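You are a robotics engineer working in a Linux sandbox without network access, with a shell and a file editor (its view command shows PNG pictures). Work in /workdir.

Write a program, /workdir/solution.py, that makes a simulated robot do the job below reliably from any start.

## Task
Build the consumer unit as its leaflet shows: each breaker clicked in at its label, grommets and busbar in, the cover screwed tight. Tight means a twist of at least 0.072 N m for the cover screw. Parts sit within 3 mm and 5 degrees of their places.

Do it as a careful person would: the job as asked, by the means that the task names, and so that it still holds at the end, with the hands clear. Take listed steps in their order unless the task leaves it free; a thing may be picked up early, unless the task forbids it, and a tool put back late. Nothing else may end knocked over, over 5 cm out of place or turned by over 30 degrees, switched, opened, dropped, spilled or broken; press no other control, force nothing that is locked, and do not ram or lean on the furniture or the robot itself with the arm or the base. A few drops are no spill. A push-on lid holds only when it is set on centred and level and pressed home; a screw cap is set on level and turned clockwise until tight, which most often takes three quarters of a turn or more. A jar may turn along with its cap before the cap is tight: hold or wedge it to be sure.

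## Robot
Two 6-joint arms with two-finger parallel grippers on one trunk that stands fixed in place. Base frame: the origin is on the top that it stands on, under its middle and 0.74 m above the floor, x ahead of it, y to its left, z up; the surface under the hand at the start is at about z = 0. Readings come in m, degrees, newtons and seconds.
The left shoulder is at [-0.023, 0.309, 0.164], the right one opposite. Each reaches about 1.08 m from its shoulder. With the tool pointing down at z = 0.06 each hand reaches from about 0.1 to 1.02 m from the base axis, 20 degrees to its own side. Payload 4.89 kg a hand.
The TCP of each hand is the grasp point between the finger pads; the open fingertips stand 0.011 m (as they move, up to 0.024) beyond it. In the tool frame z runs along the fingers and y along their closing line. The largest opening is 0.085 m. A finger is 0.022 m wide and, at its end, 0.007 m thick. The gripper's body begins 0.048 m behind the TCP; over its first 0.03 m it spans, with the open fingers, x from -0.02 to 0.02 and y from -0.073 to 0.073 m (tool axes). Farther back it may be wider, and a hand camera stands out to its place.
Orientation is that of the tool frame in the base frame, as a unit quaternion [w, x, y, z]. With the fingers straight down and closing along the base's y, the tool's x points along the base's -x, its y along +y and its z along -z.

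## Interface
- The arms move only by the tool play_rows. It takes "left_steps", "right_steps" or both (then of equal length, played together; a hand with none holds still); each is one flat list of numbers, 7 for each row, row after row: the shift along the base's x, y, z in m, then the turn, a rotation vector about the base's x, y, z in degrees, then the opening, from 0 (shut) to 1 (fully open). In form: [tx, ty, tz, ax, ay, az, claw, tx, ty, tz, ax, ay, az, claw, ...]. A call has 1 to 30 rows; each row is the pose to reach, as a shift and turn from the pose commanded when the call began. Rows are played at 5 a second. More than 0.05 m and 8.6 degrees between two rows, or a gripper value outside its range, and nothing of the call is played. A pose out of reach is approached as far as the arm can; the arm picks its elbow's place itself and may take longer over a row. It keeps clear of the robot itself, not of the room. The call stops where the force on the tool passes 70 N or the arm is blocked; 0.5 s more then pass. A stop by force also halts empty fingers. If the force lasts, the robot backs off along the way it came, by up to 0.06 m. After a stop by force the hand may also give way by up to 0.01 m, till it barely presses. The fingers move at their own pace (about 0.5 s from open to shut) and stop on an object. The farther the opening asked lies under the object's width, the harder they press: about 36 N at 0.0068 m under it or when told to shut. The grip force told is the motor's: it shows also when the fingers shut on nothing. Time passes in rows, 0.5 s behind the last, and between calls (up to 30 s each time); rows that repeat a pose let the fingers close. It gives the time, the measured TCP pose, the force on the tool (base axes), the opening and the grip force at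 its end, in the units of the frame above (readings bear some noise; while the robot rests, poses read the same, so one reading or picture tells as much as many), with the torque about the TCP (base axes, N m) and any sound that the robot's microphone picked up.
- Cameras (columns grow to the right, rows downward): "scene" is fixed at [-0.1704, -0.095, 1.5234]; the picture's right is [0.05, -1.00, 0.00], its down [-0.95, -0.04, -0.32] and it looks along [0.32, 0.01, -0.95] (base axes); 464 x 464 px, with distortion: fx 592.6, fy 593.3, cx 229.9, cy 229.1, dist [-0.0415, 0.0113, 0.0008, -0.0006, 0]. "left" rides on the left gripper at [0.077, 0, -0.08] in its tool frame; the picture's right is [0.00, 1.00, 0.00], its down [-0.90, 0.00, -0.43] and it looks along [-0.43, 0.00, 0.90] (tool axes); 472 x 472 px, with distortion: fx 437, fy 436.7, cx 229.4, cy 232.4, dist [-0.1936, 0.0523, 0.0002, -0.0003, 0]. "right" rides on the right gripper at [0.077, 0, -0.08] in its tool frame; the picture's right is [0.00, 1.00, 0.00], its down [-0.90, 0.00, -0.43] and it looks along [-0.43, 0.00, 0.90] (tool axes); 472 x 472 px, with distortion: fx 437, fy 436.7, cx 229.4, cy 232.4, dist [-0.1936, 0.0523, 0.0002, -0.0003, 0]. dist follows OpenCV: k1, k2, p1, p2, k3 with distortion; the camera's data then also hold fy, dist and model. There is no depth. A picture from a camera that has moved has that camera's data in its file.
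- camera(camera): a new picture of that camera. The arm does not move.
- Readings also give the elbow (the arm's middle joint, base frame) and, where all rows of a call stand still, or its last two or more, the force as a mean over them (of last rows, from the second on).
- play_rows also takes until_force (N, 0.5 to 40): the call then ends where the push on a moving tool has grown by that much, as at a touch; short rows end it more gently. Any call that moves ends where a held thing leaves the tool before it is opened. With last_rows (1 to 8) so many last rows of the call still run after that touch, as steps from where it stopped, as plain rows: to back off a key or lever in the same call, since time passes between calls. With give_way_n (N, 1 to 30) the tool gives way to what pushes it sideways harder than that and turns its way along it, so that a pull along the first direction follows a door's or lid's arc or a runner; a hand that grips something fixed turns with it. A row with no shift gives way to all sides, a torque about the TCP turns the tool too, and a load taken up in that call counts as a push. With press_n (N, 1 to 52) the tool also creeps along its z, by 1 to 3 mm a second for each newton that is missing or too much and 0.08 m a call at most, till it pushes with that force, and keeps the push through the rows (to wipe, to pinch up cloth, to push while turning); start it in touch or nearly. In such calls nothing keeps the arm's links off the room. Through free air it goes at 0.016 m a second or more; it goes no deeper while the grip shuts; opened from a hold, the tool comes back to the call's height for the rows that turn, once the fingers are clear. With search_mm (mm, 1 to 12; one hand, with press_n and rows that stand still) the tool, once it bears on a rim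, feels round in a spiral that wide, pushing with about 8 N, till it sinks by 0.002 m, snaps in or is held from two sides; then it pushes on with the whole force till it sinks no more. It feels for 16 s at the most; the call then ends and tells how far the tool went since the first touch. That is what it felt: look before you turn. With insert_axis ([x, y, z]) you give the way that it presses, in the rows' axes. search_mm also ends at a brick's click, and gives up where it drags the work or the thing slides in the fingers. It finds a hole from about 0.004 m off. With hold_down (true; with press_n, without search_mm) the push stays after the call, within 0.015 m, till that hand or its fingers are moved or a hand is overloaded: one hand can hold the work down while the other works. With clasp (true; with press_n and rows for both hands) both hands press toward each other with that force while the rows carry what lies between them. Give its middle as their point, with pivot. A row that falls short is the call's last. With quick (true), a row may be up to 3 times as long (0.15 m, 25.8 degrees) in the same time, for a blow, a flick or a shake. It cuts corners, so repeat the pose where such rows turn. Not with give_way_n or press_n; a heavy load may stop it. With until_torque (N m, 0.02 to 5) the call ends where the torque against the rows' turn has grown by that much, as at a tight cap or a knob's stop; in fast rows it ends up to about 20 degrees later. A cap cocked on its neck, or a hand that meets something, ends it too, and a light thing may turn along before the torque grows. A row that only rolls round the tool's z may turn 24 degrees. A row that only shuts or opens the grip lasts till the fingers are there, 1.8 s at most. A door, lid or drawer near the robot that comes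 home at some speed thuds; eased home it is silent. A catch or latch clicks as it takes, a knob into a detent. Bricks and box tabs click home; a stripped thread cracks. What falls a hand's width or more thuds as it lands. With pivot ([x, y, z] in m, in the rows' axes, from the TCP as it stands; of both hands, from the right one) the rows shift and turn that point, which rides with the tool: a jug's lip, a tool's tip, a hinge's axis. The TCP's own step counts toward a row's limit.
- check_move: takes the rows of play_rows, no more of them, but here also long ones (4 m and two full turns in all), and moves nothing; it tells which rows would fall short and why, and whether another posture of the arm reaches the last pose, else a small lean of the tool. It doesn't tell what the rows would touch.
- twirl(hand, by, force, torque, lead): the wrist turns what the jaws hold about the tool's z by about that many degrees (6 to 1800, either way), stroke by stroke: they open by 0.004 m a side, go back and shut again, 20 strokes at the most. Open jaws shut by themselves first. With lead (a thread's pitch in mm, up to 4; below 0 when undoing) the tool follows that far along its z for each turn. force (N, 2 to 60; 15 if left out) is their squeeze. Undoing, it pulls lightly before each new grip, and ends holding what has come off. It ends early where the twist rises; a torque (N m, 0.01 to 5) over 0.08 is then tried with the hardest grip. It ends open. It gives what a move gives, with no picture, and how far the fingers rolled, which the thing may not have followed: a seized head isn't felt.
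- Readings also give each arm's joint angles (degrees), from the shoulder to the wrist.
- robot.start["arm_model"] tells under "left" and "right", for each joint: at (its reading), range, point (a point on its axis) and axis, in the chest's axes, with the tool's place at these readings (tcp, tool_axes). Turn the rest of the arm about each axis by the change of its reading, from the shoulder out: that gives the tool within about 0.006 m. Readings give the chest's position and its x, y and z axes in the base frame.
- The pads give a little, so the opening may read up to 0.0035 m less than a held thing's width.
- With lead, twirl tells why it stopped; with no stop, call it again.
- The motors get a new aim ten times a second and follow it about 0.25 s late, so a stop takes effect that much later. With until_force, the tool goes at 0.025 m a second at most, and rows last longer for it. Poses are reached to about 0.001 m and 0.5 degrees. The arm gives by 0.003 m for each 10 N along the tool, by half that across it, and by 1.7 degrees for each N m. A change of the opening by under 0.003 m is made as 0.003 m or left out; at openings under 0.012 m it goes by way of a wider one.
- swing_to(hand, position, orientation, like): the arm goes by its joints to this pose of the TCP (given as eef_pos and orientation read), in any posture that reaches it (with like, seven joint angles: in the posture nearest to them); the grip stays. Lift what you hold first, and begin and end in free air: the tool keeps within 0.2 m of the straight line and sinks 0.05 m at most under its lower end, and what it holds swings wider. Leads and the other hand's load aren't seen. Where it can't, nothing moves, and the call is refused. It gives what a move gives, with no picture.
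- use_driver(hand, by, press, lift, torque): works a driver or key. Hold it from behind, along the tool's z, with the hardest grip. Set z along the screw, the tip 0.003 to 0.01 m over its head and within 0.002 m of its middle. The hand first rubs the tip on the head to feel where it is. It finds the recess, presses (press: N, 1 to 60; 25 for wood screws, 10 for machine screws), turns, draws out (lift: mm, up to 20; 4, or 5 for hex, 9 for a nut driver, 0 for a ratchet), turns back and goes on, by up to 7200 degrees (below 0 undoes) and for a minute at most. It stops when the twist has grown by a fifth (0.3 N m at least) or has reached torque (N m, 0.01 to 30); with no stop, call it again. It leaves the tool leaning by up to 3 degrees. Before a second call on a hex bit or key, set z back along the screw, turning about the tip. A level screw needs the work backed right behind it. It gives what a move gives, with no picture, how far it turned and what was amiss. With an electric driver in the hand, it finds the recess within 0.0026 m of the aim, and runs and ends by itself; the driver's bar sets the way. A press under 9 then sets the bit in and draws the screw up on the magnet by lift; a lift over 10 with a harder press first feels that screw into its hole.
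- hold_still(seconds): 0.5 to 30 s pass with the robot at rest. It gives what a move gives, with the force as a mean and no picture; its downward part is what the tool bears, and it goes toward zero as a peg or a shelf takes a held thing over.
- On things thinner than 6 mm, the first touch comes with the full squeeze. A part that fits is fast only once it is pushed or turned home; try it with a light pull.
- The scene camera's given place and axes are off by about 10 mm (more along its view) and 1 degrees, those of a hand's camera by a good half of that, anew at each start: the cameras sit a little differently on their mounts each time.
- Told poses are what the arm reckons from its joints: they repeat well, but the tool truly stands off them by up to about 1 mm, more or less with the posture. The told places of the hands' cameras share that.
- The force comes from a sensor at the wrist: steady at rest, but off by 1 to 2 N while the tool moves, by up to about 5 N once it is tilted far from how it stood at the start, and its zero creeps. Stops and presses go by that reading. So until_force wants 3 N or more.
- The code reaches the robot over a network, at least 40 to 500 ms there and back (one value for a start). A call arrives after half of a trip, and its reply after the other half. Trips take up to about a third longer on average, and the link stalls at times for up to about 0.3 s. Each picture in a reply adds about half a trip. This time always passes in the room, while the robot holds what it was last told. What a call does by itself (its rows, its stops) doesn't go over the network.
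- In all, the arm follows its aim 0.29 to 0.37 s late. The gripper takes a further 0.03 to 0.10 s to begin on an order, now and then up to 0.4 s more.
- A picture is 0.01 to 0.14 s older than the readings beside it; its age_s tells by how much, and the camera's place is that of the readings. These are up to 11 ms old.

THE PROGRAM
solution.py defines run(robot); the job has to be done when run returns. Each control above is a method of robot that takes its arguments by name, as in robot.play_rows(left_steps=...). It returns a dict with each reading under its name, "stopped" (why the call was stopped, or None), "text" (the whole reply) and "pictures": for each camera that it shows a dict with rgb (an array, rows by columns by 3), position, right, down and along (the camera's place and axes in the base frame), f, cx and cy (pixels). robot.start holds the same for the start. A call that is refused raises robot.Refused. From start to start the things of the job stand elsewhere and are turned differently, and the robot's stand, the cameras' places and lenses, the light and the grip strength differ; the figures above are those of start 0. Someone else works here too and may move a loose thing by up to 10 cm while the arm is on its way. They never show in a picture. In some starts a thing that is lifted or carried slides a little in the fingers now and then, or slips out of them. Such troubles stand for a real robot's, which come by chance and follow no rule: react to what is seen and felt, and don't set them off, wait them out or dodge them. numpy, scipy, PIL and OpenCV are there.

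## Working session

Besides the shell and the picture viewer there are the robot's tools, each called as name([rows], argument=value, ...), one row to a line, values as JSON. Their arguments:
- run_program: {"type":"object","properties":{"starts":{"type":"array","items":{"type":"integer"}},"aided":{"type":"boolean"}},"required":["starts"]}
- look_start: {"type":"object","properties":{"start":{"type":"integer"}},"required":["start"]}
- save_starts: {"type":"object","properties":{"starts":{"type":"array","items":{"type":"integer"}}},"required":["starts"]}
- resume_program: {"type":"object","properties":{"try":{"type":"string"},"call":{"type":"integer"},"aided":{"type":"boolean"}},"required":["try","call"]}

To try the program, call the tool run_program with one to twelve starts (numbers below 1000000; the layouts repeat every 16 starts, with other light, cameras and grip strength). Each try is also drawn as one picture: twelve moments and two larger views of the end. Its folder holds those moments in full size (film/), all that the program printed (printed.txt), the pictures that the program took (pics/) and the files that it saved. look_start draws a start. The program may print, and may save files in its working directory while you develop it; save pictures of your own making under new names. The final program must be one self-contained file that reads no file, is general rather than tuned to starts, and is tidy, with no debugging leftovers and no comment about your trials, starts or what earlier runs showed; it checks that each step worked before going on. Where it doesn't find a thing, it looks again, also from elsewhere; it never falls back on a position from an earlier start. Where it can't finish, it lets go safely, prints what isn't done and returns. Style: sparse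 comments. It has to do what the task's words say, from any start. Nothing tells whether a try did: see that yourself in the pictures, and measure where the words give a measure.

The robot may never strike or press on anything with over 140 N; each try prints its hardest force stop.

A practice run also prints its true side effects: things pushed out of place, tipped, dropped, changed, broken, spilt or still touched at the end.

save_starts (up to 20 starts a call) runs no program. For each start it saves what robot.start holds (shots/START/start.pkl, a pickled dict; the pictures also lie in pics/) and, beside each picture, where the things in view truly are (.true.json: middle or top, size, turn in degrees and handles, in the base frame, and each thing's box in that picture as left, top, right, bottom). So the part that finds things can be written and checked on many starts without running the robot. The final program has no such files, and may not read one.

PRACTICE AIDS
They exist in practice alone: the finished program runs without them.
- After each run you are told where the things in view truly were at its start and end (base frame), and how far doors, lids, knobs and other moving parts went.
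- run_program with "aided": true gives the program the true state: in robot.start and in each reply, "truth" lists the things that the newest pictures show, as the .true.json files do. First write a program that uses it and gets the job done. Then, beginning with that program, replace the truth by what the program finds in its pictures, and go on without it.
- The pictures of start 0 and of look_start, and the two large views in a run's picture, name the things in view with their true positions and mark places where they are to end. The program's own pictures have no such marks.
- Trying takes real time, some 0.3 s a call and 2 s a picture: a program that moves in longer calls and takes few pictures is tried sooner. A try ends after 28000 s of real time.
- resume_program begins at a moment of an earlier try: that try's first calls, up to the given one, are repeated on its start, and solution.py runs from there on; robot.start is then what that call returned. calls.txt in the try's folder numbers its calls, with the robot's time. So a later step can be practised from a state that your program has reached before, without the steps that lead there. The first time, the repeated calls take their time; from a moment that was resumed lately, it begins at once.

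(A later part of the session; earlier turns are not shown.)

```bash
cd /workdir; cat src/h_bench.py src/i_plan.py
```

```text
# ---------------------------------------------------------------- what is on the table

NEARBY, WIDE = spread((6, 6, 0.4), (0.4, 0.4, 5)), (14, 8, 4, 3, 2, 2)


def block_out(x, y, height):
    return Thing("unseen", Shape([box("grey", x, y, (0, height))], 10000), pose())


def misfits(parts, T, views, others):
    """How unlike each of these parts of one kind the thing at T is; breakers differ by their levers."""
    if parts[0].paint is None:
        return [0] * len(parts)
    shape = breaker_shape(BREAKERS[parts[0].paint][1], "red")
    levers = [contrast(tones(shape, place, views, others), "red", "white") for place in (T, T @ HALF_TURN)]
    return [(max if part.paint == "white" else min)(unlikeness(lever, part.paint) for lever in levers) for part in parts]


def fit_part(part, T, views, others, loyalty=0.0, **options):
    """Like fit, but whichever way round the part shows best; the other way has to win by loyalty."""
    fits = [fit(part.shape, place, views, others=others, **options) for place in part.look_alikes(T)]
    return max(fits, key=lambda f: (f[1] - 0.4) * f[2] + loyalty * (f is fits[0]))


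class Bench:
    """The robot, and what it knows of the table."""

    def __init__(self, robot):
        self.robot = robot
        self.arms = [Arm(self, name) for name in HANDS]
        self.things, self.lost, self.specks, self.shunned, self.floor = [], inventory(), [], [], 0.27
        self.unseen = [block_out((710, 1500), 1500, 420)] + [Thing("foot", FLANGE, pose(a.chain.base)) for a in self.arms]
        self.stands = [MAST[0]] + [Thing("foot", FOOT, pose(arm.chain.base)) for arm in self.arms]

    def obstacles(self):
        return self.things + self.unseen

    def named(self, name):
        return [t for t in self.things if t.name == name]

    def besides(self, *things):
        return [t for t in self.things if t not in things]

    def find_box(self):
        for arm in self.arms:
            for x, y in itertools.product((0.35, 0.2, 0.5), (0, -0.22, 0.22, -0.44, 0.44)):
                view = arm.look_at((x, y, 0), 0.46, angles((10, 25)))
                if view is not None:
                    T, score, count = spot_box(view, np.array([x, y]), 0.1, pose(), 180)
                    if score > 0.6 and count > 200:
                        return T
        raise Trouble("the box is nowhere to be seen")

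    def calibrate(self, arm, T):
        views, side = [], np.sign(arm.chain.base[1])
        for sights in (((110, 25), (45, 45), (0, 5), (-45, 45), (-110, 25)), ((80, 15), (20, 30), (-20, 30), (-80, 15))):
            for yaw, lean in sights:
                views.append(arm.look_at(T[:3, 3] + 0.04 * Z, 0.36, angles((lean, 25), side * yaw + np.array([-20, 0, 20]))))
            views = [v for v in views if v]
            arm.box, score = calibrate(arm.mount, T, views)
            if score > 0.55:
                return views
        raise Trouble(f"the {arm.name} camera's pictures of the box don't agree")

    def sights(self, arm, shifted):
        """Points that this hand looks at to scan its side of the table."""
        points = [self.centre + [x, y, 0] for k, y in enumerate(np.linspace(-0.42, 0.42, 7))
                  for x in ((-0.22, 0.05), (0.05, -0.22))[k % 2]]
        own = points[6:] if arm.name == "left" else points[:6][::-1]
        return [p + shifted * np.array([0.05, 0.03, 0]) for p in own]

    def scan(self, arm, k=0):
        leans = ((0, 15, 30), (20, 30, 5), (30, 15, 0))[k]
        return [v for v in (arm.look_at(p, 0.41, angles(leans)) for p in self.sights(arm, (0, 1, -1)[k])) if v]

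    def survey(self):
        T, views = self.find_box(), []
        self.centre = T[:3, 3] * [1, 1, 0]
        self.area = np.array([(-0.06, self.centre[1] - 0.58), (0.67, self.centre[1] + 0.62)])
        for arm in self.arms:
            views += self.calibrate(arm, T) + self.scan(arm)
            T = arm.box
        self.box = Thing("box", BASE, blend(self.arms[0].box, self.arms[1].box, 0.5))
        self.things = [self.box]
        for k in range(3):
            views += [view for arm in self.arms[::-1] if k for view in self.scan(arm, k)]
            survey = Survey(views, *self.area)
            self.take_stock(survey, k)
            if not self.lost:
                break
        for part in [part for part in self.lost if part.kind.grips]:
            self.search(part)
        self.specks, self.labels = self.likely_screws(survey, 4), self.read_labels(views)
        self.fence()

    def fence(self):
        """From here on the hands may go low, except beyond what has been looked at."""
        for (_, y), s in zip(self.area, (-1, 1)):
            self.unseen += [block_out((160, 1500), (y / MM, s * 2000), 70),
                            block_out((440, 1500), (y / MM - s * 40, s * 2000), 275),
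                            block_out(1500, (s * max(abs(y) / MM + 150, 720), s * 2000), 200)]
        self.floor = 0.1

    def place(self, part, T):
        part.T = T
        self.lost.remove(part)
        self.things.append(part)

    def take_stock(self, survey, depth, hints=()):
        """Places the lost things that the survey shows, the large ones first; the others get their likeliest poses.

        depth is 0 for the first survey; later ones allow for more."""
        def add(*names, least=0.55):
            lost = {KINDS[name]: [part for part in self.lost if part.kind is KINDS[name]] for name in names}
            wanted = [(kind, kind.plain, kind.rests[:None if depth else kind.usual], len(parts)) for kind, parts in lost.items() if parts]
            best = survey.pick_out(wanted, self.things + self.stands, depth > 0, self.slots() + list(hints))
            found = [thing for score, thing in best if score > least - 0.03 * depth]
            note("   best", *((names, round(s, 2), t.middle.round(3).tolist()) for s, t in best)) if depth and best else 0
            for kind, parts in lost.items():
                seen = [t for t in found if t.name is kind]
                others = [self.things + [t for t in found if t is not thing] for thing in seen]
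                costs = [misfits(parts, thing.T, survey.views, rest) for thing, rest in zip(seen, others)]
                for i, k in zip(*linear_sum_assignment(np.reshape(costs, (len(seen), len(parts))))):
                    T = seen[i].T
                    self.place(parts[k], T if kind.twin is None else fit_part(parts[k], T, survey.views, others[i], reaches=(3, 2))[0])
                for part, (_, thing) in zip((p for p in parts if p in self.lost), (f for f in best if f[1].name is kind and f[1] not in seen)):
                    part.T = thing.T

        survey.forget(self.things if depth else [])
        for name in ("cover", "rack", "holder"):
            add(name, least=0.65)
        survey.forget(self.things)
        add("leaflet")
        add("block")
        for block, driver in itertools.product(self.named("block"), [p for p in self.lost if p.name == "driver"]):
            T, score, _ = fit_part(driver, block.T @ driver.kind.rests[0], survey.views, self.things, reaches=(3, 2))
            note("driver", score)
            if score > 0.4:
                self.place(driver, T)
        survey.forget(self.things if depth else self.named("leaflet") + self.named("driver"))
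        add(1, 2, least=0.58)
        if not depth:
            self.things += survey.foreign(self.things + self.stands)
        survey.forget(self.things)
        add("grommet", "busbar", least=0.53)

    def slots(self):
        """Where grommets and busbar may stand in their rack."""
        places = [("grommet", shift(x, 0, 0.008)) for x in (-0.14, -0.08, -0.02)] + [("busbar", shift(0.1, 0, 0.0075))]
        return [(KINDS[name], T @ place) for rack in self.named("rack") for T in (rack.T, rack.T @ HALF_TURN) for name, place in places]

    def likely_screws(self, survey, most):
        survey.forget(self.things + self.stands)
        specks = [p for _, p in survey.specks(most + 8)]
        return [p for p in specks if ((p[:2] > self.area[0] + 0.06) & (p[:2] < self.area[1] - 0.06)).all()][:most]

    def look_round(self, point, distance, count, others=(), views=()):
        """So many pictures of a point from different sides, beginning with the views at hand."""
        def fresh(yaw, lean, _):
            return all(unit(point - v.T[:3, 3]) @ rz(yaw) @ ry(-lean) @ -Z < 0.95 for v in views)

        views = list(views)
        arms = sorted(self.arms, key=lambda a: abs(np.linalg.norm(point - a.chain.base) - 0.45) + 0.15 * a.parked)
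        for farther, arm in itertools.product((0, 0.1), arms):
            while len(views) < count and (
                    view := arm.look_at(point, distance + farther, [a for a in angles((20, 35, 5, 50)) if fresh(*a)], others)):
                views.append(view)
        return views

    def surveys(self, part):
        """Ever wider looks at the table, from where the part was last; with hints at how the lost parts may lie."""
        if part.T is not None:
            last, middle, views = part.T, part.middle * [1, 1, 0] + 0.03 * Z, []
            for distance, count, reach in ((0.3, 3, 0.16), (0.42, 6, 0.23), (0.3, 9, 0.23))[:2 if part.shape is SCREW else 3]:
                views, hints = self.look_round(middle, distance, count, views=views), [(part.kind, last)]
                if len(views) > 4 and part.shape is not SCREW:
                    edges = loose_edges(views, middle, reach, self.things)
                    hints += [(kind, T) for kind in {p.kind for p in self.lost} for T in fallen_poses(kind.plain, *edges, self.things)]
                yield Survey(views, middle[:2] - reach, middle[:2] + reach), hints
        views = []
        for k in (1, 2):
            views += [view for arm in sorted(self.arms, key=lambda a: a.parked) for view in self.scan(arm, k)]
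            yield Survey(views, *self.area), []

    def has_left(self, thing, views):
        """Whether the pictures that show its place all fail to show the thing."""
        scores = []
        for view in views:
            _, score, count = fit(thing.shape, thing.T, [view], NEARBY, reaches=WIDE[1:], others=self.besides(thing))
            scores += [score] if count > 50 else []
            if max(scores, default=0) > 0.48:
                return False
        note("gone?", thing.name, np.array(scores + [0]))
        return len(scores) > 1

    def search(self, part):
        """Finds a part that has gone astray, and any other that is seen to have moved."""
        self.things, self.lost = self.besides(part), [part]
        if part.shape is SCREW and self.find_screw(part, self.specks if part.T is None else [part.middle]):
            return
        for k, (survey, hints) in enumerate(self.surveys(part)):
            for thing in [t for t in self.things if isinstance(t, Part) and not t.done and t.shape not in (SCREW, LEAFLET_BULK)]:
                if self.has_left(thing, survey.views):
                    self.things.remove(thing)
                    self.lost.append(thing)
            if any(thing.shape is not SCREW for thing in self.lost):
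                self.take_stock(survey, max(1, k), hints)
            if part.shape is SCREW and part in self.lost:
                self.find_screw(part, self.likely_screws(survey, 3))
            note("search", len(survey.views), [t.name for t in self.lost], part.middle if part.T is not None else "", part.T[2, :3] if part.T is not None else "")
            if not any(thing.kind.grips for thing in self.lost):
                return
        raise Trouble("can't find the " + " and the ".join(thing.name for thing in self.lost))

    def find_screw(self, screw, specks):
        """Has a close look at one speck after the other."""
        for speck in specks:
            self.specks = [p for p in self.specks if np.linalg.norm(p - speck) > 0.008]
            views = self.look_round(speck, 0.22, 2, self.things)
            T, score = lying_screw(speck, views, self.things, 12) if views else (None, 0)
            note("speck", speck, score)
            if score > 0.66:
                self.place(screw, T)
                return True
        return False

    def read_labels(self, views):
        """The middle of each breaker's place along the rail, by the colours of the label strip."""
        paints, ways, costs = [p for p in BREAKERS for _ in range(BREAKERS[p][1])], np.arange(-81, 82, 18) * MM, []
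        for x in ways:
            P = carry(self.box.T, [(x, 0.072, 0.044), (x, 0.072, 0.0505)])
            facing = [v for v in views if unit(v.T[:3, 3] - P[0]) @ self.box.T[:3, 1] < -0.3 and v.sees(P, [self.box]).all()]
            if not facing:
                raise Trouble("the labels can't be read")
            ratio = np.median([np.log(np.divide(*(v.sample(v.project(P))[:, 0] + 1))) for v in facing], 0)
            costs.append([unlikeness(ratio, p) for p in paints])
        labels = np.array(paints)[linear_sum_assignment(costs)[1]]
        return {BREAKERS[p][0]: ways[labels == p].mean() for p in BREAKERS}


# ---------------------------------------------------------------- choosing a hand and a grip

CARRY_Z = 0.112


def approach(tool):
    """The pose from which the hand comes in along its fingers."""
    return tool @ shift(z=-max(0.08, (0.13 - tool[2, 3]) / max(-tool[2, 2], 0.5)))


def hoist(shape, T, tool):
    """The tool pose that takes a part at T clear of all that stands on the table."""
    if shape is SCREW and T[2, 3] < 0.02:
        return approach(tool)
    return shift(z=max(0.025, CARRY_Z - carry(T, shape.corners)[:, 2].min())) @ tool


class Move:
    """Taking a part with this arm and grip to a target: a pose on the table, or at last one in the box's frame."""

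    def __init__(self, cost, arm, grip, target, final):
        self.cost, self.arm, self.grip, self.target, self.final = cost, arm, grip, target, final


ROOMY, USUAL, TIGHT, SQUEEZE = (0.008, 0.008), (0.002, 0.001), (0.0005, 0.001), (0.0003, -0.008)
STEEP, RUBBING = 0.45, 20


def is_at(T, goal):
    far, angle = apart(T, goal)
    return far < 0.0025 and angle < 3


def downward(grip, T):
    return -(T @ grip.T)[2, 2]


class Planner:
    def __init__(self, bench, part, without=(), makeshift=False):
        self.bench, self.part, self.without, self.spaces = bench, part, [part, *without], {}
        self.more = list(itertools.product(bench.arms, makeshift_grips(part.kind.plain) if makeshift else ()))
        self.holds = list(itertools.product(bench.arms, part.kind.grips))

    def space(self, arm, gap):
        if (arm, gap) not in self.spaces:
            self.spaces[arm, gap] = arm.space(gap, without=self.without)
        return self.spaces[arm, gap]

    def cost(self, arm, grip, T, margins=USUAL):
        """How awkward it is to take or leave the part at T like this; infinite where it can't be done."""
        tool = T @ grip.T
        if tool[2, 2] > -0.05 or moved(tool, hand_balls(grip.width - 0.002))[:, 2].min() < 0.0003:
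            return np.inf
        if self.space(arm, grip.opening).of_hand(tool) < margins[0]:
            return np.inf
        top = hoist(self.part.shape, T, tool)
        way = [arm.chain.ik(P, margin=5) for P in (tool, blend(tool, top, 0.025 / apart(tool, top)[0]), top, approach(tool))]
        if any(q is None or q[2] < 18 or not 14 < q[4] < 166 for q in way) or np.ptp(way, axis=0).max() > 70:
            return np.inf
        room = np.inf
        for q in way:
            gaps = self.space(arm, grip.opening).gaps(q)
            if (gaps < [*margins, 0]).any():
                return np.inf
            room = min(room, gaps[0], gaps[1] + 0.003)
        if min(self.space(arm, grip.opening).of_hand(P) for end in (top, approach(tool)) for P in line(tool, end, 0.015)) < margins[0]:
            return np.inf
        stretch = max(0, 40 - way[0][2]) / 40 + 0.3 * np.linalg.norm(tool[:3, 3] - arm.chain.base)
        rubs = self.space(arm, grip.width).of_hand(tool) < 0.0003
        return max(0, 1 - room / 0.01) + grip.cost + stretch + RUBBING * rubs

    def options(self, T, holds, margins):
        costs = [(self.cost(arm, grip, T, margins), arm, grip) for arm, grip in holds]
        return sorted((c for c in costs if c[0] < np.inf), key=lambda c: c[0])

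    def endings(self, places, holds=None):
        """The ways to put the part in one of these places."""
        holds = holds or [hold for hold in self.holds if hold[1].final]
        goals = [place @ turn(rz(360 * k / self.part.ways)) for place in places for k in range(self.part.ways)]
        moves = [Move(cost, arm, grip, goal, True) for goal in goals
                 for cost, arm, grip in self.options(self.bench.box.T @ goal, holds, TIGHT)]
        return [move for move in moves if move.cost < RUBBING] or moves

    def rests(self):
        """The part's ways to lie, beginning with the present one."""
        rests = self.part.kind.rests
        rests = rests + [rest @ HALF_TURN for rest in rests if abs(rest[2, 2]) < 0.1]
        present = max(rests, key=lambda rest: rest[2, :3] @ self.part.T[2, :3])
        return [present] + [rest for rest in rests if rest is not present]

    def spots(self, rest):
        """Free places on the table, the handiest first."""
        bench, shape = self.bench, self.part.shape
        (_, low), (_, high) = bench.area
        points = np.array(list(itertools.product(np.arange(0.12, 0.56, 0.02), np.arange(low + 0.12, high - 0.12, 0.02), [0.004])))
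        specks = [Thing("speck", SCREW, pose(p)) for p in bench.specks + bench.shunned]
        solids = Solids([t for t in bench.obstacles() + bench.stands + specks if t is not self.part])
        free = solids.gaps(np.c_[points, np.zeros(len(points))])
        way = np.linalg.norm(points - self.part.middle, axis=1) + np.linalg.norm(points - bench.box.middle, axis=1)
        rest, tried = pose(-carry(rest, shape.centre) * [1, 1, 0]) @ rest, []
        for k in np.argsort(0.15 * way - np.minimum(free, 0.09)):
            if free[k] > 0.02 and all(np.linalg.norm(points[k] - p) > 0.035 for p in tried):
                tried.append(points[k])
                places = [pose(points[k] * [1, 1, 0], rz(yaw)) @ rest for yaw in range(0, 360, 30)]
                yield [T for T in places if solids.gaps(moved(T, part_balls(shape))).min() > 0.012]

    def to_table(self, rest, starts, onward=None):
        """A move to a free place, from which one of the onward holds can take the part again."""
        starts = [start for start in starts if downward(start[2], rest) > STEEP][:10]
        holds = [hold for hold in onward or () if downward(hold[1], rest) > STEEP]
        for places in itertools.islice(self.spots(rest), 30 if starts and (holds or onward is None) else 0):
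            moves = [Move(first + cost - downward(grip, T), arm, grip, T, False) for T in places
                     if onward is None or any(self.cost(*hold, T, ROOMY) < np.inf for hold in holds)
                     for first, arm, grip in starts for cost in [self.cost(arm, grip, T, (0.005, 0.004))] if cost < np.inf]
            if moves:
                return min(moves, key=lambda m: m.cost)
        return None

    def starts(self, margins, failed=()):
        options = self.options(self.part.T, self.holds + self.more, margins)
        return [option for option in options if option[1:] not in failed] or options

    def next_move(self, places, margins, failed=()):
        """Straight to one of the places if one grip will do, else to the table, nearer to such a grip."""
        starts, endings = self.starts(margins, failed), self.endings(places)
        endings = [end for end in endings if is_at(self.part.T, self.bench.box.T @ end.target)] or endings
        direct = [Move(cost + end.cost, arm, grip, end.target, True)
                  for cost, arm, grip in starts for end in endings if end.arm is arm and end.grip is grip]
        if direct or self.part.name == "driver":
            return min(direct, key=lambda m: m.cost, default=None)
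        onward, rests = list(dict.fromkeys((end.arm, end.grip) for end in endings)), self.rests()
        for _ in range(3):
            for rest in rests:
                if move := self.to_table(rest, starts, onward):
                    return move
            useful = [rest for rest in rests if any(downward(grip, rest) > STEEP for _, grip in onward)]
            onward = [hold for hold in self.holds if any(downward(hold[1], rest) > STEEP for rest in useful)]
        return None
```

```bash
cd /workdir; cat src/j_work.py src/k_run.py
```

```text
# ---------------------------------------------------------------- taking and placing

FIRM, SLIPPED = spread((0.6, 1.5, 0.3), (0.4, 1.5, 0.6)), spread((4, 1.5, 4), (0.5, 8, 0.6))
FIXED = spread((2, 2, 0.8), (0.25, 0.25, 0.4))
TRIES = 14
SCREW_LENGTH, STANDING, PAD_GIVE, TIGHT_NM = 0.014, 0.005, 0.0014, 0.1


class Fitting:
    """How a part goes in: the points that it passes and the height at which it is caught, from its place; the push."""

    def __init__(self, way, caught, force, clicks=False):
        self.way, self.caught, self.force, self.clicks = np.array(way) * MM, caught * MM, force, clicks


class Work:
    def __init__(self, bench):
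        self.bench = bench

    def locate(self, part, arm, close):
        """Fits the part to a new picture; tells whether it was about where it was thought to be."""
        views, others = [arm.look()], self.bench.besides(part)
        if part.shape is SCREW:
            T, score = lying_screw(part.middle, views, others, 5, heading(part.T[:3, 2]))
            note("   free", lying_screw(part.middle, views, others, 5)[1])
            seen, T = score > max(0.58, lying_screw(part.middle, views, others, 5)[1] - 0.14), T if close else part.T
            hidden = views[0].sees(carry(part.T, SCREW.points), others).mean() < 0.5
        else:
            T, score, count = fit_part(part, part.T, views, others, 4, sigma=NEARBY, reaches=WIDE, slack=0)
            seen, hidden = score > (0.35 if is_at(T, part.T) else 0.41 if close else 0.48), count < 20
        note("locate", part.name, score, (T - part.T)[:3, 3] / MM, apart(T, part.T)[1], "hidden" if hidden else "")
        if hidden:
            return True
        if not seen:
            raise Astray(f"the {part.name} has moved")
        (far, angle), part.T = apart(T, part.T), T
        return far < 0.01 and angle < 15

    def take(self, part, move):
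        arm, grip, screw = move.arm, move.grip, part.shape is SCREW
        arm.opening = grip.opening
        arm.travel(arm.chain.ik(approach(part.T @ grip.T)))
        arm.way_out = arm.T
        for close, back in enumerate((0.016, 0.002) if screw else (0, 0)):
            if not self.locate(part, arm, close):
                return False
            tool = part.T @ grip.T
            if back == 0 and (np.array(apart(arm.T, tool)) < [0.002, 2]).all():
                break
            if apart(arm.T, tool)[0] > 0.07:
                arm.straight(tool @ shift(z=-0.06))
            if arm.touch(tool @ shift(z=-back), 6):
                raise Astray(f"something is in the way of the {part.name}")
        if screw:
            arm.settle(shift(z=0.003) @ tool)
            arm.touch(shift(z=-0.004) @ tool, 3, 0.001)
        note("down", (arm.T - tool)[:3, 3] / MM, apart(arm.T, tool)[1])
        held = inv(shift(z=screw * ((tool - arm.T)[2, 3] - PAD_GIVE)) @ arm.T) @ part.T
        arm.grip(0)
        note("gap", arm.gap, grip.width)
        if arm.gap < 0.003 or (abs(arm.gap - grip.width) > 0.003 and (move.final or not screw)):
            arm.grip(grip.opening)
            raise Astray(f"the fingers missed the {part.name}")
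        arm.load, arm.way_out = Thing(part.name, part.shape, held), hoist(part.shape, part.T, arm.T)
        self.bench.things.remove(part)
        return True

    def check_hold(self, arm, view):
        """Corrects the load's place in the hand."""
        def fitted(T, sigma):
            return fit(arm.load.shape, T, [view], sigma, arm.T[:3, :3], WIDE[1:], pivot=arm.T[:3, 3], slack=0)[:2]

        T, score = fitted(arm.held, FIRM)
        slips = [(0, 0, 0)] + [(x, z, a) for x in (-5, 0, 5) for z in (0, 5) for a in (-10, 0, 10) if score < 0.55]
        slid = max((fitted(arm.T @ pose((x * MM, 0, z * MM), ry(a)) @ arm.load.T, SLIPPED) for x, z, a in slips), key=lambda f: f[1])
        note("   firm", score, "slid", slid[1], (inv(arm.T) @ slid[0] - arm.load.T)[:3, 3] / MM)
        if slid[1] > score + 0.05:
            T, score = slid
        held = inv(arm.T) @ T
        note("in hand", score, (held - arm.load.T)[:3, 3] / MM, np.degrees(rotvec(held[:3, :3] @ arm.load.T[:3, :3].T)))
        if score < 0.4:
            raise Trouble(f"can't see how the {arm.load.name} is held")
        arm.load.T = held

    def box_from(self, arm, view):
        """The box's pose as this arm has it in its present posture; once the cover is on, that shows it."""
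        shown = next((t for t in self.bench.named("cover") if t.done), self.bench.box)
        place = inv(self.bench.box.T) @ shown.T
        others = self.bench.besides(shown) + ([Thing("load", arm.load.shape, arm.held)] if arm.load else [])
        T, score, count = fit(shown.shape, arm.box @ place, [view], FIXED, reaches=WIDE, others=others, slack=0)
        note("box", score, count, (inv(arm.box @ place) @ T)[:3, 3] / MM)
        return T @ inv(place) if score > 0.5 and count > 30 else arm.box

    def let_go(self, part, move):
        arm = move.arm
        part.T, arm.load = arm.held, None
        self.bench.things.append(part)
        arm.grip(move.grip.opening)
        arm.way_out = approach(arm.T)
        arm.straight(arm.way_out)

    def carry_to(self, part, move, T):
        arm = move.arm
        arm.travel(arm.chain.ik(hoist(part.shape, T, T @ move.grip.T)))
        arm.way_out = arm.T

    def set_down(self, part, move):
        arm = move.arm
        self.carry_to(part, move, move.target)
        if part.shape is not SCREW:
            with contextlib.suppress(Trouble):
                self.check_hold(arm, arm.look())
        tool = move.target @ inv(arm.load.T)
        if arm.touch(shift(z=0.012) @ tool):
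            self.bench.unseen.append(Thing("unseen", tube(30, arm.held[2, 3] / MM), pose(move.target[:3, 3] * [1, 1, 0])))
            raise Trouble("the place on the table isn't free")
        arm.touch(shift(z=-0.008) @ tool, 3, 0.001)
        note("set", (arm.T - tool)[:3, 3] / MM)
        self.let_go(part, move)
        part.T = move.target
        if part.shape is SCREW:
            self.bench.search(part)

    def aim(self, part, move):
        """Looks at the load and the box; gives the load's place in the box, as this arm has it."""
        arm, grip = move.arm, move.grip
        view = arm.look()
        self.check_hold(arm, view)
        far, angle = apart(arm.load.T, inv(grip.T))
        as_held = Grip(inv(arm.load.T), grip.width, grip.opening, 0, True)
        if (far > 0.004 or angle > 5) and Planner(self.bench, part).cost(arm, as_held, self.bench.box.T @ move.target, SQUEEZE) == np.inf:
            raise Trouble(f"the {part.name} has slid in the fingers")
        return self.box_from(arm, view)

    def push_home(self, arm, tool, fitting, more=0):
        """Presses the load in; tells whether the hand got to its pose tool and the load holds there."""
        arm.press(fitting.force + more)
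        note("press", (arm.T - tool)[:3, 3] / MM, arm.force, arm.heard)
        if (arm.T - tool)[2, 3] > 0.0025:
            return False
        return not fitting.clicks or "snap" in arm.heard or arm.touch(shift(z=0.003) @ arm.T, 3, 0.0005)

    def seat(self, part, move, fitting):
        arm = move.arm
        arm.heard = ""
        if is_at(arm.held, arm.box @ move.target) and self.push_home(arm, arm.box @ move.target @ inv(arm.load.T), fitting):
            self.let_go(part, move)
            part.T, part.done = self.bench.box.T @ move.target, True
            return
        self.carry_to(part, move, arm.box @ shift(fitting.way[0, 0]) @ move.target)
        for attempt in range(4):
            box, arm.heard = self.aim(part, move), ""
            tool = box @ move.target @ inv(arm.load.T)

            def at(point):
                return pose(box[:3, :3] @ point) @ tool

            def height():
                return (arm.T - tool)[2, 3]

            if not any(arm.touch(at(point)) for point in fitting.way):
                arm.touch(at(-0.004 * Z), 5, 0.002)
            note("touch", (arm.T - tool)[:3, 3] / MM, arm.force)
            if fitting.caught < height() < fitting.way[-1, 2]:
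                arm.press(9, search_mm=2 + attempt)
                note("search", (arm.T - tool)[:3, 3] / MM, arm.force)
                if 0.003 < height() < fitting.caught:
                    arm.touch(shift(z=-0.004 - height()) @ arm.T, 8, 0.002)
                    note("on", (arm.T - tool)[:3, 3] / MM, arm.force)
            if height() < fitting.caught and self.push_home(arm, tool, fitting, 2 * attempt):
                self.let_go(part, move)
                return self.confirm(part, move)
            arm.straight(arm.way_out)
        raise Trouble(f"the {part.name} won't go in")

    def confirm(self, part, move):
        """Sees that the part has stayed in its place."""
        arm, bench = move.arm, self.bench
        part.T = bench.box.T @ move.target
        for attempt in range(3):
            view = arm.look_at(part.middle, 0.2 + 0.05 * attempt, angles((20, 35))) if attempt else arm.look()
            if view is None:
                continue
            goal, others = self.box_from(arm, view) @ move.target, bench.besides(part)
            T, score, count = fit(part.shape, goal, [view], spread((2, 2, 2), (2, 2, 2)), others=others, slack=0)
            far, angle = apart(T, goal)
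            note("seated", score, count, (inv(goal) @ T)[:3, 3] / MM, angle)
            if score > 0.52 and count > 20 and far < 0.003 and angle < 4:
                part.done = True
                return
        raise Astray(f"the {part.name} isn't in its place")

    def stand_in_hole(self, screw, move):
        """Feels for the hole with the screw's tip, each time where it is likeliest."""
        arm, offsets = move.arm, lattice(4, 0.2)

        def probe(offset):
            arm.settle(pose(offset + 0.004 * Z) @ on_lid)
            arm.touch(pose(offset - 0.011 * Z) @ on_lid, 3, 0.001)
            note("probe", offset[:2] / MM, (arm.T - on_lid)[:3, 3] / MM)
            return (arm.T - on_lid)[:3, 3]

        def back_off():
            arm.straight(shift(z=(on_lid - arm.T)[2, 3] + 0.008) @ arm.T, 0.004)

        self.carry_to(screw, move, arm.box @ move.target)
        for _ in range(2):
            for _ in range(2):
                on_lid = shift(z=SCREW_LENGTH - STANDING) @ self.box_from(arm, arm.look()) @ move.target @ inv(arm.load.T)
                arm.touch(shift(z=0.01) @ on_lid @ shift(y=0.005))
            if not arm.touch(shift(z=-0.007) @ on_lid @ shift(y=0.005), 3, 0.001):
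                raise Trouble("the screw's tip doesn't meet the cover")
            note("level", (arm.T - on_lid)[2, 3] / MM, "toward", arm.T[:2, 2])
            on_lid[2, 3] = arm.T[2, 3]
            belief = np.exp(-0.5 * (offsets ** 2).sum(1) / 0.0011 ** 2)
            for _ in range(10):
                back_off()
                reached = probe(offsets[ndimage.gaussian_filter(belief.reshape(41, 41), 2.5).argmax()])
                if reached[2] < -0.0045:
                    self.let_go(screw, move)
                    screw.T, screw.done = self.bench.box.T @ move.target, True
                    return
                miss = np.linalg.norm((offsets - reached)[:, :2], axis=1)
                in_thread, in_lid = (1 / (1 + np.exp((miss - radius) / 0.00015)) for radius in (0.0006, 0.0014))
                belief *= 0.04 + (in_lid - in_thread if reached[2] < -0.0012 else 1 - in_lid)
            back_off()
        raise Trouble("the screw doesn't find its hole")

    def plan(self, part, places, failed):
        """The next move: of this part, or else of a neighbour that is in its way."""
        bench = self.bench
        for makeshift, margins in itertools.product((False, True), (USUAL, SQUEEZE)):
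            if move := Planner(bench, part, (), makeshift).next_move(places, margins, failed):
                return part, move
        loose = [t for t in bench.besides(part) if isinstance(t, Part) and t.kind.grips and not t.done and t.name != "driver"]
        for neighbour in sorted(loose, key=lambda t: np.linalg.norm(t.middle - part.middle))[:4]:
            planner = Planner(bench, neighbour)
            if Planner(bench, part, [neighbour]).next_move(places, USUAL):
                bench.unseen.append(Thing("unseen", tube(110, 1), pose(part.middle * [1, 1, 0])))
                move = planner.to_table(planner.rests()[0], planner.starts(USUAL))
                bench.unseen.pop()
                if move:
                    return neighbour, move
        raise Trouble(f"no hand can get at the {part.name}")

    def recover(self, part, move, trouble):
        """Gets the hand clear and empty, and finds out where the part is."""
        arm = move.arm
        for _ in range(3):
            try:
                if arm.load and arm.gap < 0.003:
                    part.T, arm.load = arm.held, None
                if not arm.withdraw() and arm.load:
                    trouble = Astray(f"the {part.name} is stuck")
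                    self.let_go(part, move)
                if arm.load:
                    self.put_away(part, move)
                break
            except Trouble as again:
                note("again", again)
                trouble = again
        if isinstance(trouble, Astray):
            self.bench.search(part)

    def put_away(self, part, move):
        if part.name == "driver":
            return self.return_driver(part, move)
        planner = Planner(self.bench, part)
        for rest in planner.rests():
            if down := planner.to_table(rest, [(0, move.arm, move.grip)]):
                return self.set_down(part, down)
        raise Trouble(f"there is no place for the {part.name}")

    def persist(self, part, places, finish):
        """Brings the part to one of the places, by way of the table if need be, and has finish do the rest."""
        failed, last = [], f"the {part.name} can't be gripped as needed"
        for arm in self.bench.arms:
            arm.stalls.clear()
        for _ in range(TRIES):
            thing, move = self.plan(part, places, failed)
            note("plan", thing.name, move.arm.name, move.final, move.cost, downward(move.grip, thing.T))
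            failed.append((move.arm, move.grip))
            try:
                if not self.take(thing, move):
                    failed.pop()
                    continue
                failed.clear()
                if move.final:
                    return finish(part, move)
                self.set_down(thing, move)
            except Trouble as trouble:
                note("TROUBLE", trouble)
                last, middle = str(trouble), thing.middle
                self.bench.shunned += [] if move.final else [carry(move.target, thing.shape.centre)]
                self.recover(thing, move, trouble)
                if np.linalg.norm(thing.middle - middle) > 0.005:
                    failed.clear()
        raise Trouble(last)

    def install(self, part, places, fitting=None):
        """Puts the part in whichever of the places is free and handiest."""
        taken = [inv(self.bench.box.T) @ t.T for t in self.bench.named(part.name) if t.done]
        free = [place for place in places if all(apart(place, T)[0] > MM for T in taken)]
        self.persist(part, free, functools.partial(self.seat, fitting=fitting) if fitting else self.stand_in_hole)

    def drive(self, driver, move, screw):
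        arm, head = move.arm, inv(self.bench.box.T) @ screw.T
        place = pose(head[:3, 3] + 0.01 * Z)
        ends = Planner(self.bench, driver).endings([place], [(arm, move.grip)])
        if not ends:
            raise Trouble("the driver can't be brought to the screw")
        end = min(ends, key=lambda m: m.cost + apart(arm.held, arm.box @ m.target)[1] / 200)
        self.carry_to(driver, end, arm.box @ end.target)
        for dx, dy in ((0, 0), (0, 0), (2, 0), (-2, 0), (0, 2), (0, -2)):
            tool = shift(dx * MM, dy * MM) @ self.aim(driver, end) @ end.target @ inv(arm.load.T)
            arm.touch(tool)
            arm.heard = ""
            reply = arm.call("use_driver", hand=arm.name, by=5400, press=10, lift=4, torque=TIGHT_NM)
            sunk = (tool - arm.T)[2, 3]
            note("drive", reply["stopped"], arm.heard, (arm.T - tool)[:3, 3] / MM)
            arm.straight(shift(z=0.012) @ arm.T, 0.005)
            arm.straight(arm.way_out)
            if "twist" in str(reply["stopped"]) and sunk > 0.0115:
                return
        raise Trouble("a screw won't go tight")

    def return_driver(self, driver, move):
        arm = move.arm
        self.carry_to(driver, move, driver.T)
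        for attempt in range(3):
            self.check_hold(arm, arm.look())
            tool = driver.T @ inv(arm.load.T)
            arm.touch(shift(z=-0.004) @ tool)
            note("home", (arm.T - tool)[:3, 3] / MM)
            if (arm.T - tool)[2, 3] > 0.05:
                arm.press(6, search_mm=3 + attempt)
                arm.touch(shift(z=(tool - arm.T)[2, 3] - 0.004) @ arm.T)
                note("home", (arm.T - tool)[:3, 3] / MM)
            if (arm.T - tool)[2, 3] < 0.006:
                return self.let_go(driver, move)
            arm.straight(arm.way_out)
        raise Trouble("the driver won't go into its block")

    def tighten(self):
        loose = self.bench.named("screw")

        def finish(driver, move):
            while loose:
                self.drive(driver, move, loose[0])
                loose.pop(0)
            self.return_driver(driver, move)

        self.persist(self.bench.named("driver")[0], [shift(z=LID_Z + 0.015)], finish)

    def clear_hands(self):
        for arm in self.bench.arms:
            with contextlib.suppress(Trouble):
                if arm.load:
                    arm.touch(shift(z=-arm.held[2, 3] - 0.005) @ arm.T)
                    arm.load = None
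                    arm.grip(min(arm.gap + 0.016, FULL_GAP))
                    arm.way_out = approach(arm.T)
                if not arm.parked:
                    arm.travel(PARKED)


# ---------------------------------------------------------------- the job

def steps(bench):
    """The leaflet's steps in their order, as (what is to be done, how)."""
    work = Work(bench)

    def grommet():
        part = next(t for t in bench.named("grommet") if not t.done)
        work.install(part, [shift(x, NOTCH_Y, NOTCH_Z) for x in NOTCHES], Fitting([(0, 0, 35)], 26, 24))

    def breaker(name):
        x = bench.labels[name]
        over = 69 if x > 0.07 else 11
        work.install(bench.named(name)[0], [shift(x, 0, RAIL_Z)], Fitting([(2, 0, over), (0, 0, over - 1)], 3.3, 22, True))

    def busbar():
        ways = [bench.labels[name] for paint, (name, width) in BREAKERS.items() if width == 1 and paint != "white"]
        x = np.mean(ways) + np.sign(bench.labels[BREAKERS["black"][0]] - np.mean(ways)) * 0.009
        work.install(bench.named("busbar")[0], [shift(x, SLOT_Y, SLOT_Z)], Fitting([(0, 0, 13)], 6, 24))

    def cover():
        work.install(bench.named("cover")[0], [shift(z=RIM_Z)], Fitting([(0, 0, 18)], 3, 8))

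    def screw():
        part = Part("screw", 24)
        bench.search(part)
        work.install(part, [shift(x, 0, LID_Z + STANDING) for x in HOLES])

    return ([("finding the parts", bench.survey)] + [(f"grommet {k + 1}", grommet) for k in range(3)]
            + [(name, functools.partial(breaker, name)) for name, _ in BREAKERS.values()]
            + [("busbar", busbar), ("cover", cover), ("screw 1", screw), ("screw 2", screw), ("tightening", work.tighten)])


def run(robot):
    bench = Bench(robot)
    to_do = steps(bench)
    try:
        while to_do:
            to_do[0][1]()
            to_do.pop(0)
        print("The consumer unit is built.")
    except (Trouble, robot.Refused) as trouble:
        print(f"Stopped: {trouble}. Not done: {', '.join(name for name, _ in to_do)}.")
    Work(bench).clear_hands()
```

```bash
cd /workdir; cat /tmp/ed.py; cat dev/mk.sh; cat dev/rec.py; cat src/g_arm.py
```

```text
def sub(path, old, new, n=1):
    p='/workdir/'+path; s=open(p).read(); assert s.count(old)>=1,(path,old[:60]); assert n!=1 or s.count(old)==1,(path,'multiple',old[:60]); open(p,'w').write(s.replace(old,new))
def subf(path, name, new):
    """replace a method (4 indent) or function by name"""
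    import re
    p='/workdir/'+path; s=open(p).read()
    m=re.search(r'^( *)def '+name+r'\(.*?(?=^\n*\1(?:def |@|class )|^\n*(?:def |class |# ---|[A-Z_, ]+ = )|\Z)',s,re.S|re.M)
    m=re.search(r'^( *)def '+name+r'\(.*\n(?:(?:\1 .*)?\n)*',s,re.M); assert m,name
    old=m.group(0).rstrip('\n')+'\n'; open(p,'w').write(s[:m.start()]+new.strip('\n')+'\n'+s[m.start()+len(old):])
#!/bin/bash
# mk.sh [state path] [last step]
cd /workdir
cat src/*.py dev/rec.py > solution.py
if [ -f "$1" ]; then cat "$@" >> solution.py; else
echo "def run(robot): devrun(robot, '$1' or None, ${2:-99})" >> solution.py; fi
python3 -c "import ast;ast.parse(open('solution.py').read())"


# ---- development only: recording
import pickle, time, sys, traceback, glob, os
class Rec:
    def __init__(s, robot, n=0):
        s.r, s.start, s.Refused, s.n = robot, robot.start, robot.Refused, n
        s.f = open('rec.pkl', 'ab'); s.put('start', {}, robot.start); s.log = open('log.txt', 'a'); s.clock = 0; s.truth = robot.start.get('truth')
    def put(s, name, kw, reply):
        r = dict(reply)
        if r.get('pictures'): r['pictures'] = {k: dict(p, rgb=cv2.imencode('.png', np.asarray(p['rgb']))[1]) for k, p in r['pictures'].items()}
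        pickle.dump((name, kw, r), s.f); s.f.flush()
    def __getattr__(s, name):
        if name.startswith('__'): raise AttributeError(name)
        def call(**kw):
            s.n += 1
            try: reply = getattr(s.r, name)(**kw)
            except s.Refused as e:
                s.put(name, kw, {'refused': str(e)}); print(s.n, name, 'REFUSED', e, file=s.log, flush=True); raise
            s.put(name, kw, reply); s.clock = reply.get('clock', s.clock); s.truth = reply.get('truth') or s.truth
            h = next((k[:-6] for k in kw if k.endswith('_steps')), kw.get('hand', kw.get('camera')))
            o = {k: v for k, v in kw.items() if not k.endswith('_steps')}
            t = reply['text']; t = t.split('chest axes')[-1].split('\n', 1)[1:] if 'chest axes' in t else [t]
            print(s.n, s.clock, name, h, len(kw.get(f'{h}_steps', [])) // 7, o, reply.get(f'{h}_eef_pos', ''), reply.get(f'{h}_ft_force', ''), reply.get(f'{h}_finger_gap', ''), ' | '.join(t).replace('\n', ' | ')[:600], file=s.log, flush=True)
            return reply
        return call
def save_state(bench, name):
    r = bench.robot; bench.robot = None
    class P(pickle.Pickler):
        def persistent_id(s, o):
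            if isinstance(o, type) and o.__name__ in globals() and globals()[o.__name__] is o: return ('g', o.__name__)
            if isinstance(o, Kind): return ('k', next(k for k, v in KINDS.items() if v is o))
            if isinstance(o, Shape):
                for k, v in globals().items():
                    if v is o: return ('g', k)
    with open('state_%s_%d.pkl' % (name, r.n), 'wb') as f: P(f).dump(bench)
    bench.robot = r
def load_state(path):
    class U(pickle.Unpickler):
        def persistent_load(s, p): return KINDS[p[1]] if p[0] == 'k' else globals()[p[1]]
    b = U(open(path, 'rb')).load()
    b.__dict__.setdefault('shunned', [])
    for a in b.arms: a.__dict__.setdefault('stalls', [])
    return b
REC = [None]
def note(*a):
    f = lambda x: np.round(x, 1 if np.abs(x).max() > 3 else 2).tolist() if isinstance(x, np.ndarray) else round(float(x), 4 if abs(x) < .1 else 2) if isinstance(x, (float, np.floating)) else str(x)[:90]
    if REC[0] is not None:
        with open('notes.txt', 'a') as h: print(getattr(REC[0], 'n', ''), *map(f, a), file=h)
def resume(robot, path):
    """continue from a saved state"""
    path = glob.glob('/workdir/runs/' + path)[0]
    r = REC[0] = Rec(robot, int(path.split('_')[-1][:-4])); b = load_state(path); b.robot = r
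    for a in b.arms: a.read(robot.start)
    return r, b
def true_of(r, name, p):
    return min((t for t in r.truth or [] if t['name'] == name), key=lambda t: np.linalg.norm(t['centre'] - p), default=None)
def devrun(robot, path=None, last=99):
    t = time.time()
    if path and ',' in path:
        def off(p):
            b = load_state(glob.glob('/workdir/runs/' + p)[0])
            return sum(np.linalg.norm(a.T[:3, 3] - robot.start[a.name + '_eef_pos']) for a in b.arms)
        path = min(path.split(','), key=off)
    if path: r, b = resume(robot, path); first = int(path.split('state_')[1][:2]) + 1
    else: r = REC[0] = Rec(robot); b = Bench(r); first = 0
    try:
        for k, (name, step) in list(enumerate(steps(b)))[first:last + 1]:
            note('==', k, name, round(r.clock), round(time.time() - t)); step(); save_state(b, '%02d' % k)
        note('== DONE', round(r.clock), round(time.time() - t), round(time.process_time()), __import__('resource').getrusage(0).ru_maxrss // 1000)
    except (Trouble, robot.Refused) as e: note('== FAILED', name, e); print('FAILED', name, e)
    except Exception: note('== CRASH'); open('crash.txt', 'w').write(traceback.format_exc()); print(traceback.format_exc()[-200:]); return
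    if last == 99: Work(b).clear_hands()


# ---------------------------------------------------------------- moving and looking

class Trouble(Exception):
    """A step didn't work out."""


class Stalled(Trouble):
    """An arm didn't get where it was sent."""


class Astray(Trouble):
    """A part isn't where it was thought to be."""


PARKED = np.array([100.0, -25, 70, 45, 90, 0])
CAMERA_LEAN = 25.5


class Arm:
    def __init__(self, bench, name):
        start = bench.robot.start
        self.bench, self.name = bench, name
        self.chain = Chain(start["arm_model"][name], np.array(start["chest position"]))
        self.read(start)
        self.opening = min(self.gap, FULL_GAP)
        self.mount, self.load, self.box, self.way_out = np.eye(4), None, None, None
        self.heard, self.stalls = "", []
        self.lens = inv(self.T) @ View(start["pictures"][name], self.mount).told

    def read(self, reply):
        w, x, y, z = reply[self.name + "_orientation"]
        self.T = pose(reply[self.name + "_eef_pos"], Rotation.from_quat([x, y, z, w]).as_matrix())
        self.q = np.delete(np.array(reply[self.name + "_joint angles"], float), 2)
        self.gap, self.force = reply[self.name + "_finger_gap"], np.array(reply[self.name + "_ft_force"])

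    @property
    def other(self):
        return next(arm for arm in self.bench.arms if arm is not self)

    @property
    def parked(self):
        return effort(self.q, PARKED) < 0.03

    @property
    def held(self):
        return self.T @ self.load.T

    def call(self, tool, **arguments):
        reply = getattr(self.bench.robot, tool)(**arguments)
        for arm in self.bench.arms:
            arm.read(reply)
        self.heard += str(reply.get("heard", ""))
        if self.load and self.gap < 0.003:
            raise Astray(f"the {self.load.name} slipped from the fingers")
        return reply

    def rows(self, poses):
        claw = min(1.0, self.opening / FULL_GAP)
        return {self.name + "_steps": [float(v) for T in poses for v in (
            *(T[:3, 3] - self.T[:3, 3]), *np.degrees(rotvec(T[:3, :3] @ self.T[:3, :3].T)), claw)]}

    def play(self, poses, **options):
        """Plays TCP poses as rows, till they end or one call is stopped; gives the last reply."""
        while True:
            n = next((k for k, T in enumerate(poses[:30]) if apart(self.T, T)[1] > 165), 30)
            part, poses = poses[:n], poses[n:]
            reply = self.call("play_rows", **self.rows(part), **options)
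            if reply["stopped"] or not poses or apart(self.T, part[-1])[0] > 0.008:
                return reply

    def arrive(self, poses, within):
        """Checks that the last of the poses is reached; else notes the posture ahead as one to shun."""
        misses = np.array([apart(self.T, T) for T in poses]) / [within, 3]
        if misses[-1].max() > 1:
            ahead = self.chain.ik(poses[min(misses.sum(1).argmin() + 1, len(poses) - 1)], margin=0)
            note("STALL", self.q, ahead if ahead is not None else "")
            self.stalls += [] if ahead is None else [ahead]
            raise Stalled(f"the {self.name} hand fell short")

    def follow(self, poses, **options):
        if stopped := self.play(poses + poses[-1:], **options)["stopped"]:
            raise Trouble(stopped)
        self.arrive(poses, 0.008)

    def straight(self, T, step=0.01):
        self.follow(line(self.T, T, step), until_force=20)

    def withdraw(self):
        """Gets out by the way that was planned, or else straight up; tells whether it did."""
        ways, self.way_out = (self.way_out, shift(z=0.08) @ self.T), None
        return ways[0] is None or any(not self.play(line(self.T, T, 0.01), until_force=30)["stopped"] for T in ways)

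    def touch(self, T, force=5, step=0.005):
        """Goes straight toward T; tells whether something was met on the way."""
        poses = line(self.T, T, step)
        met = bool(self.play(poses + [T], until_force=force)["stopped"])
        if not met:
            self.arrive(poses, 0.004)
        return met

    def settle(self, T):
        """Comes down to T till it is met closely: the joints stick, but alike each time."""
        for _ in range(4):
            self.follow(line(self.T, shift(z=0.006) @ T, 0.01) + [shift(z=z) @ T for z in (0.008, 0.004, 0)])
            if np.linalg.norm((self.T - T)[:2, 3]) < 0.00025:
                break

    def press(self, force, **options):
        """Pushes down with this force, and eases off again."""
        before = self.force[2]
        self.play([self.T] * 8, press_n=force, insert_axis=[0, 0, -1], **options)
        self.play([shift(z=0.00034 * max(0, self.force[2] - before)) @ self.T] * 2)

    def grip(self, opening):
        self.opening = opening
        return self.play([self.T] * 3)

    def space(self, gap=None, load=None, without=(), floor=0.0, other=None):
        things = [t for t in self.bench.obstacles() if t not in without]
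        balls = None if load is None else moved(load.T, part_balls(load.shape))
        other = arm_things(self.other.chain, PARKED if other is None else other)
        return Space(self.chain, things, other, self.stalls, self.gap if gap is None else gap, balls, floor)

    def way_to(self, q):
        """The postures, a row apart, of a free way above all that may stand on the table."""
        gap = self.gap if self.load else max(self.gap, self.opening)
        space = self.space(gap, self.load, floor=self.bench.floor, other=self.other.q)
        way = route(space, self.q, q, WAY_MARGINS) or route(space, self.q, q, WAY_MARGINS / 3)
        if way is None:
            raise Trouble(f"there is no free way for the {self.name} arm")
        postures, ticks = [], np.linspace(0, 1, 41)
        for a, b in zip(way, way[1:]):
            fine = [self.chain.fk(a + (b - a) * t) for t in ticks]
            steps = np.array([apart(A, B) for A, B in zip(fine, fine[1:])]) / [0.04, 7.5]
            along = np.r_[0, np.cumsum(steps.max(1) + 1e-9)]
            postures += [a + (b - a) * t for t in np.interp(np.linspace(0, along[-1], math.ceil(along[-1]) + 1), along, ticks)]
        return np.array(postures[1:])

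    def travel(self, q):
        """Goes to a posture; where the arm won't go on, it backs off and goes round."""
        if q is None:
            raise Trouble(f"the place is out of the {self.name} arm's reach")
        if self.way_out is not None and apart(self.T, self.way_out)[0] > 0.008:
            self.straight(self.way_out)
        self.way_out = None
        if q is not PARKED and not self.other.parked:
            self.other.travel(PARKED)
        for _ in range(5):
            way = self.way_to(q)
            with contextlib.suppress(Stalled):
                return self.follow([self.chain.fk(posture) for posture in way])
            left = effort(self.q, q)
            self.play(line(self.T, self.chain.fk(way[max(effort(way, self.q).argmin() - 2, 0)])))
            if left < 0.05:
                break
        raise Stalled(f"the {self.name} arm doesn't get through")

    def screens(self, q, other):
        return arm_things(self.chain, q)[:5] + arm_things(self.other.chain, other) + MAST

    def look(self):
        picture = self.bench.robot.camera(camera=self.name)["pictures"][self.name]
        fingers = Thing("fingers", finger_shape(self.gap), self.T)
        return View(picture, self.mount, [fingers] + self.screens(self.q, self.other.q))

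    def outlook(self, target, distance, angles, others=()):
        """The handiest posture for a view of target, of these (heading, lean, cost); None if there is none."""
        options, space = [], self.space(floor=self.bench.floor)
        for yaw, lean, cost in angles:
            R = rz(yaw) @ ry(CAMERA_LEAN - lean) @ DOWN
            T = pose(target - distance * R @ self.lens[:3, 2] - R @ self.lens[:3, 3], R)
            T[2, 3] = max(T[2, 3], self.bench.floor + 0.026)
            q = self.chain.ik(T, margin=8)
            if q is not None:
                options.append((cost + effort(q, self.q), q, carry(T, self.lens[:3, 3])))
        for _, q, eye in sorted(options, key=lambda o: o[0]):
            if (space.gaps(q) >= WAY_MARGINS).all() and in_sight(eye, target[None], [*self.screens(q, PARKED), *others])[0]:
                return q
        return None

    def look_at(self, target, distance, angles, others=()):
        for _ in range(3):
            q = self.outlook(np.asarray(target, float), distance, angles, others)
            if q is None:
                break
            self.opening = FULL_GAP
            with contextlib.suppress(Stalled):
                self.travel(q)
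                return self.look()
        return None


def angles(leans, yaws=range(-180, 180, 15)):
    """Camera headings and leans; each later lean is less welcome."""
    return [(yaw, lean, 0.4 * k) for k, lean in enumerate(leans) for yaw in yaws]
```

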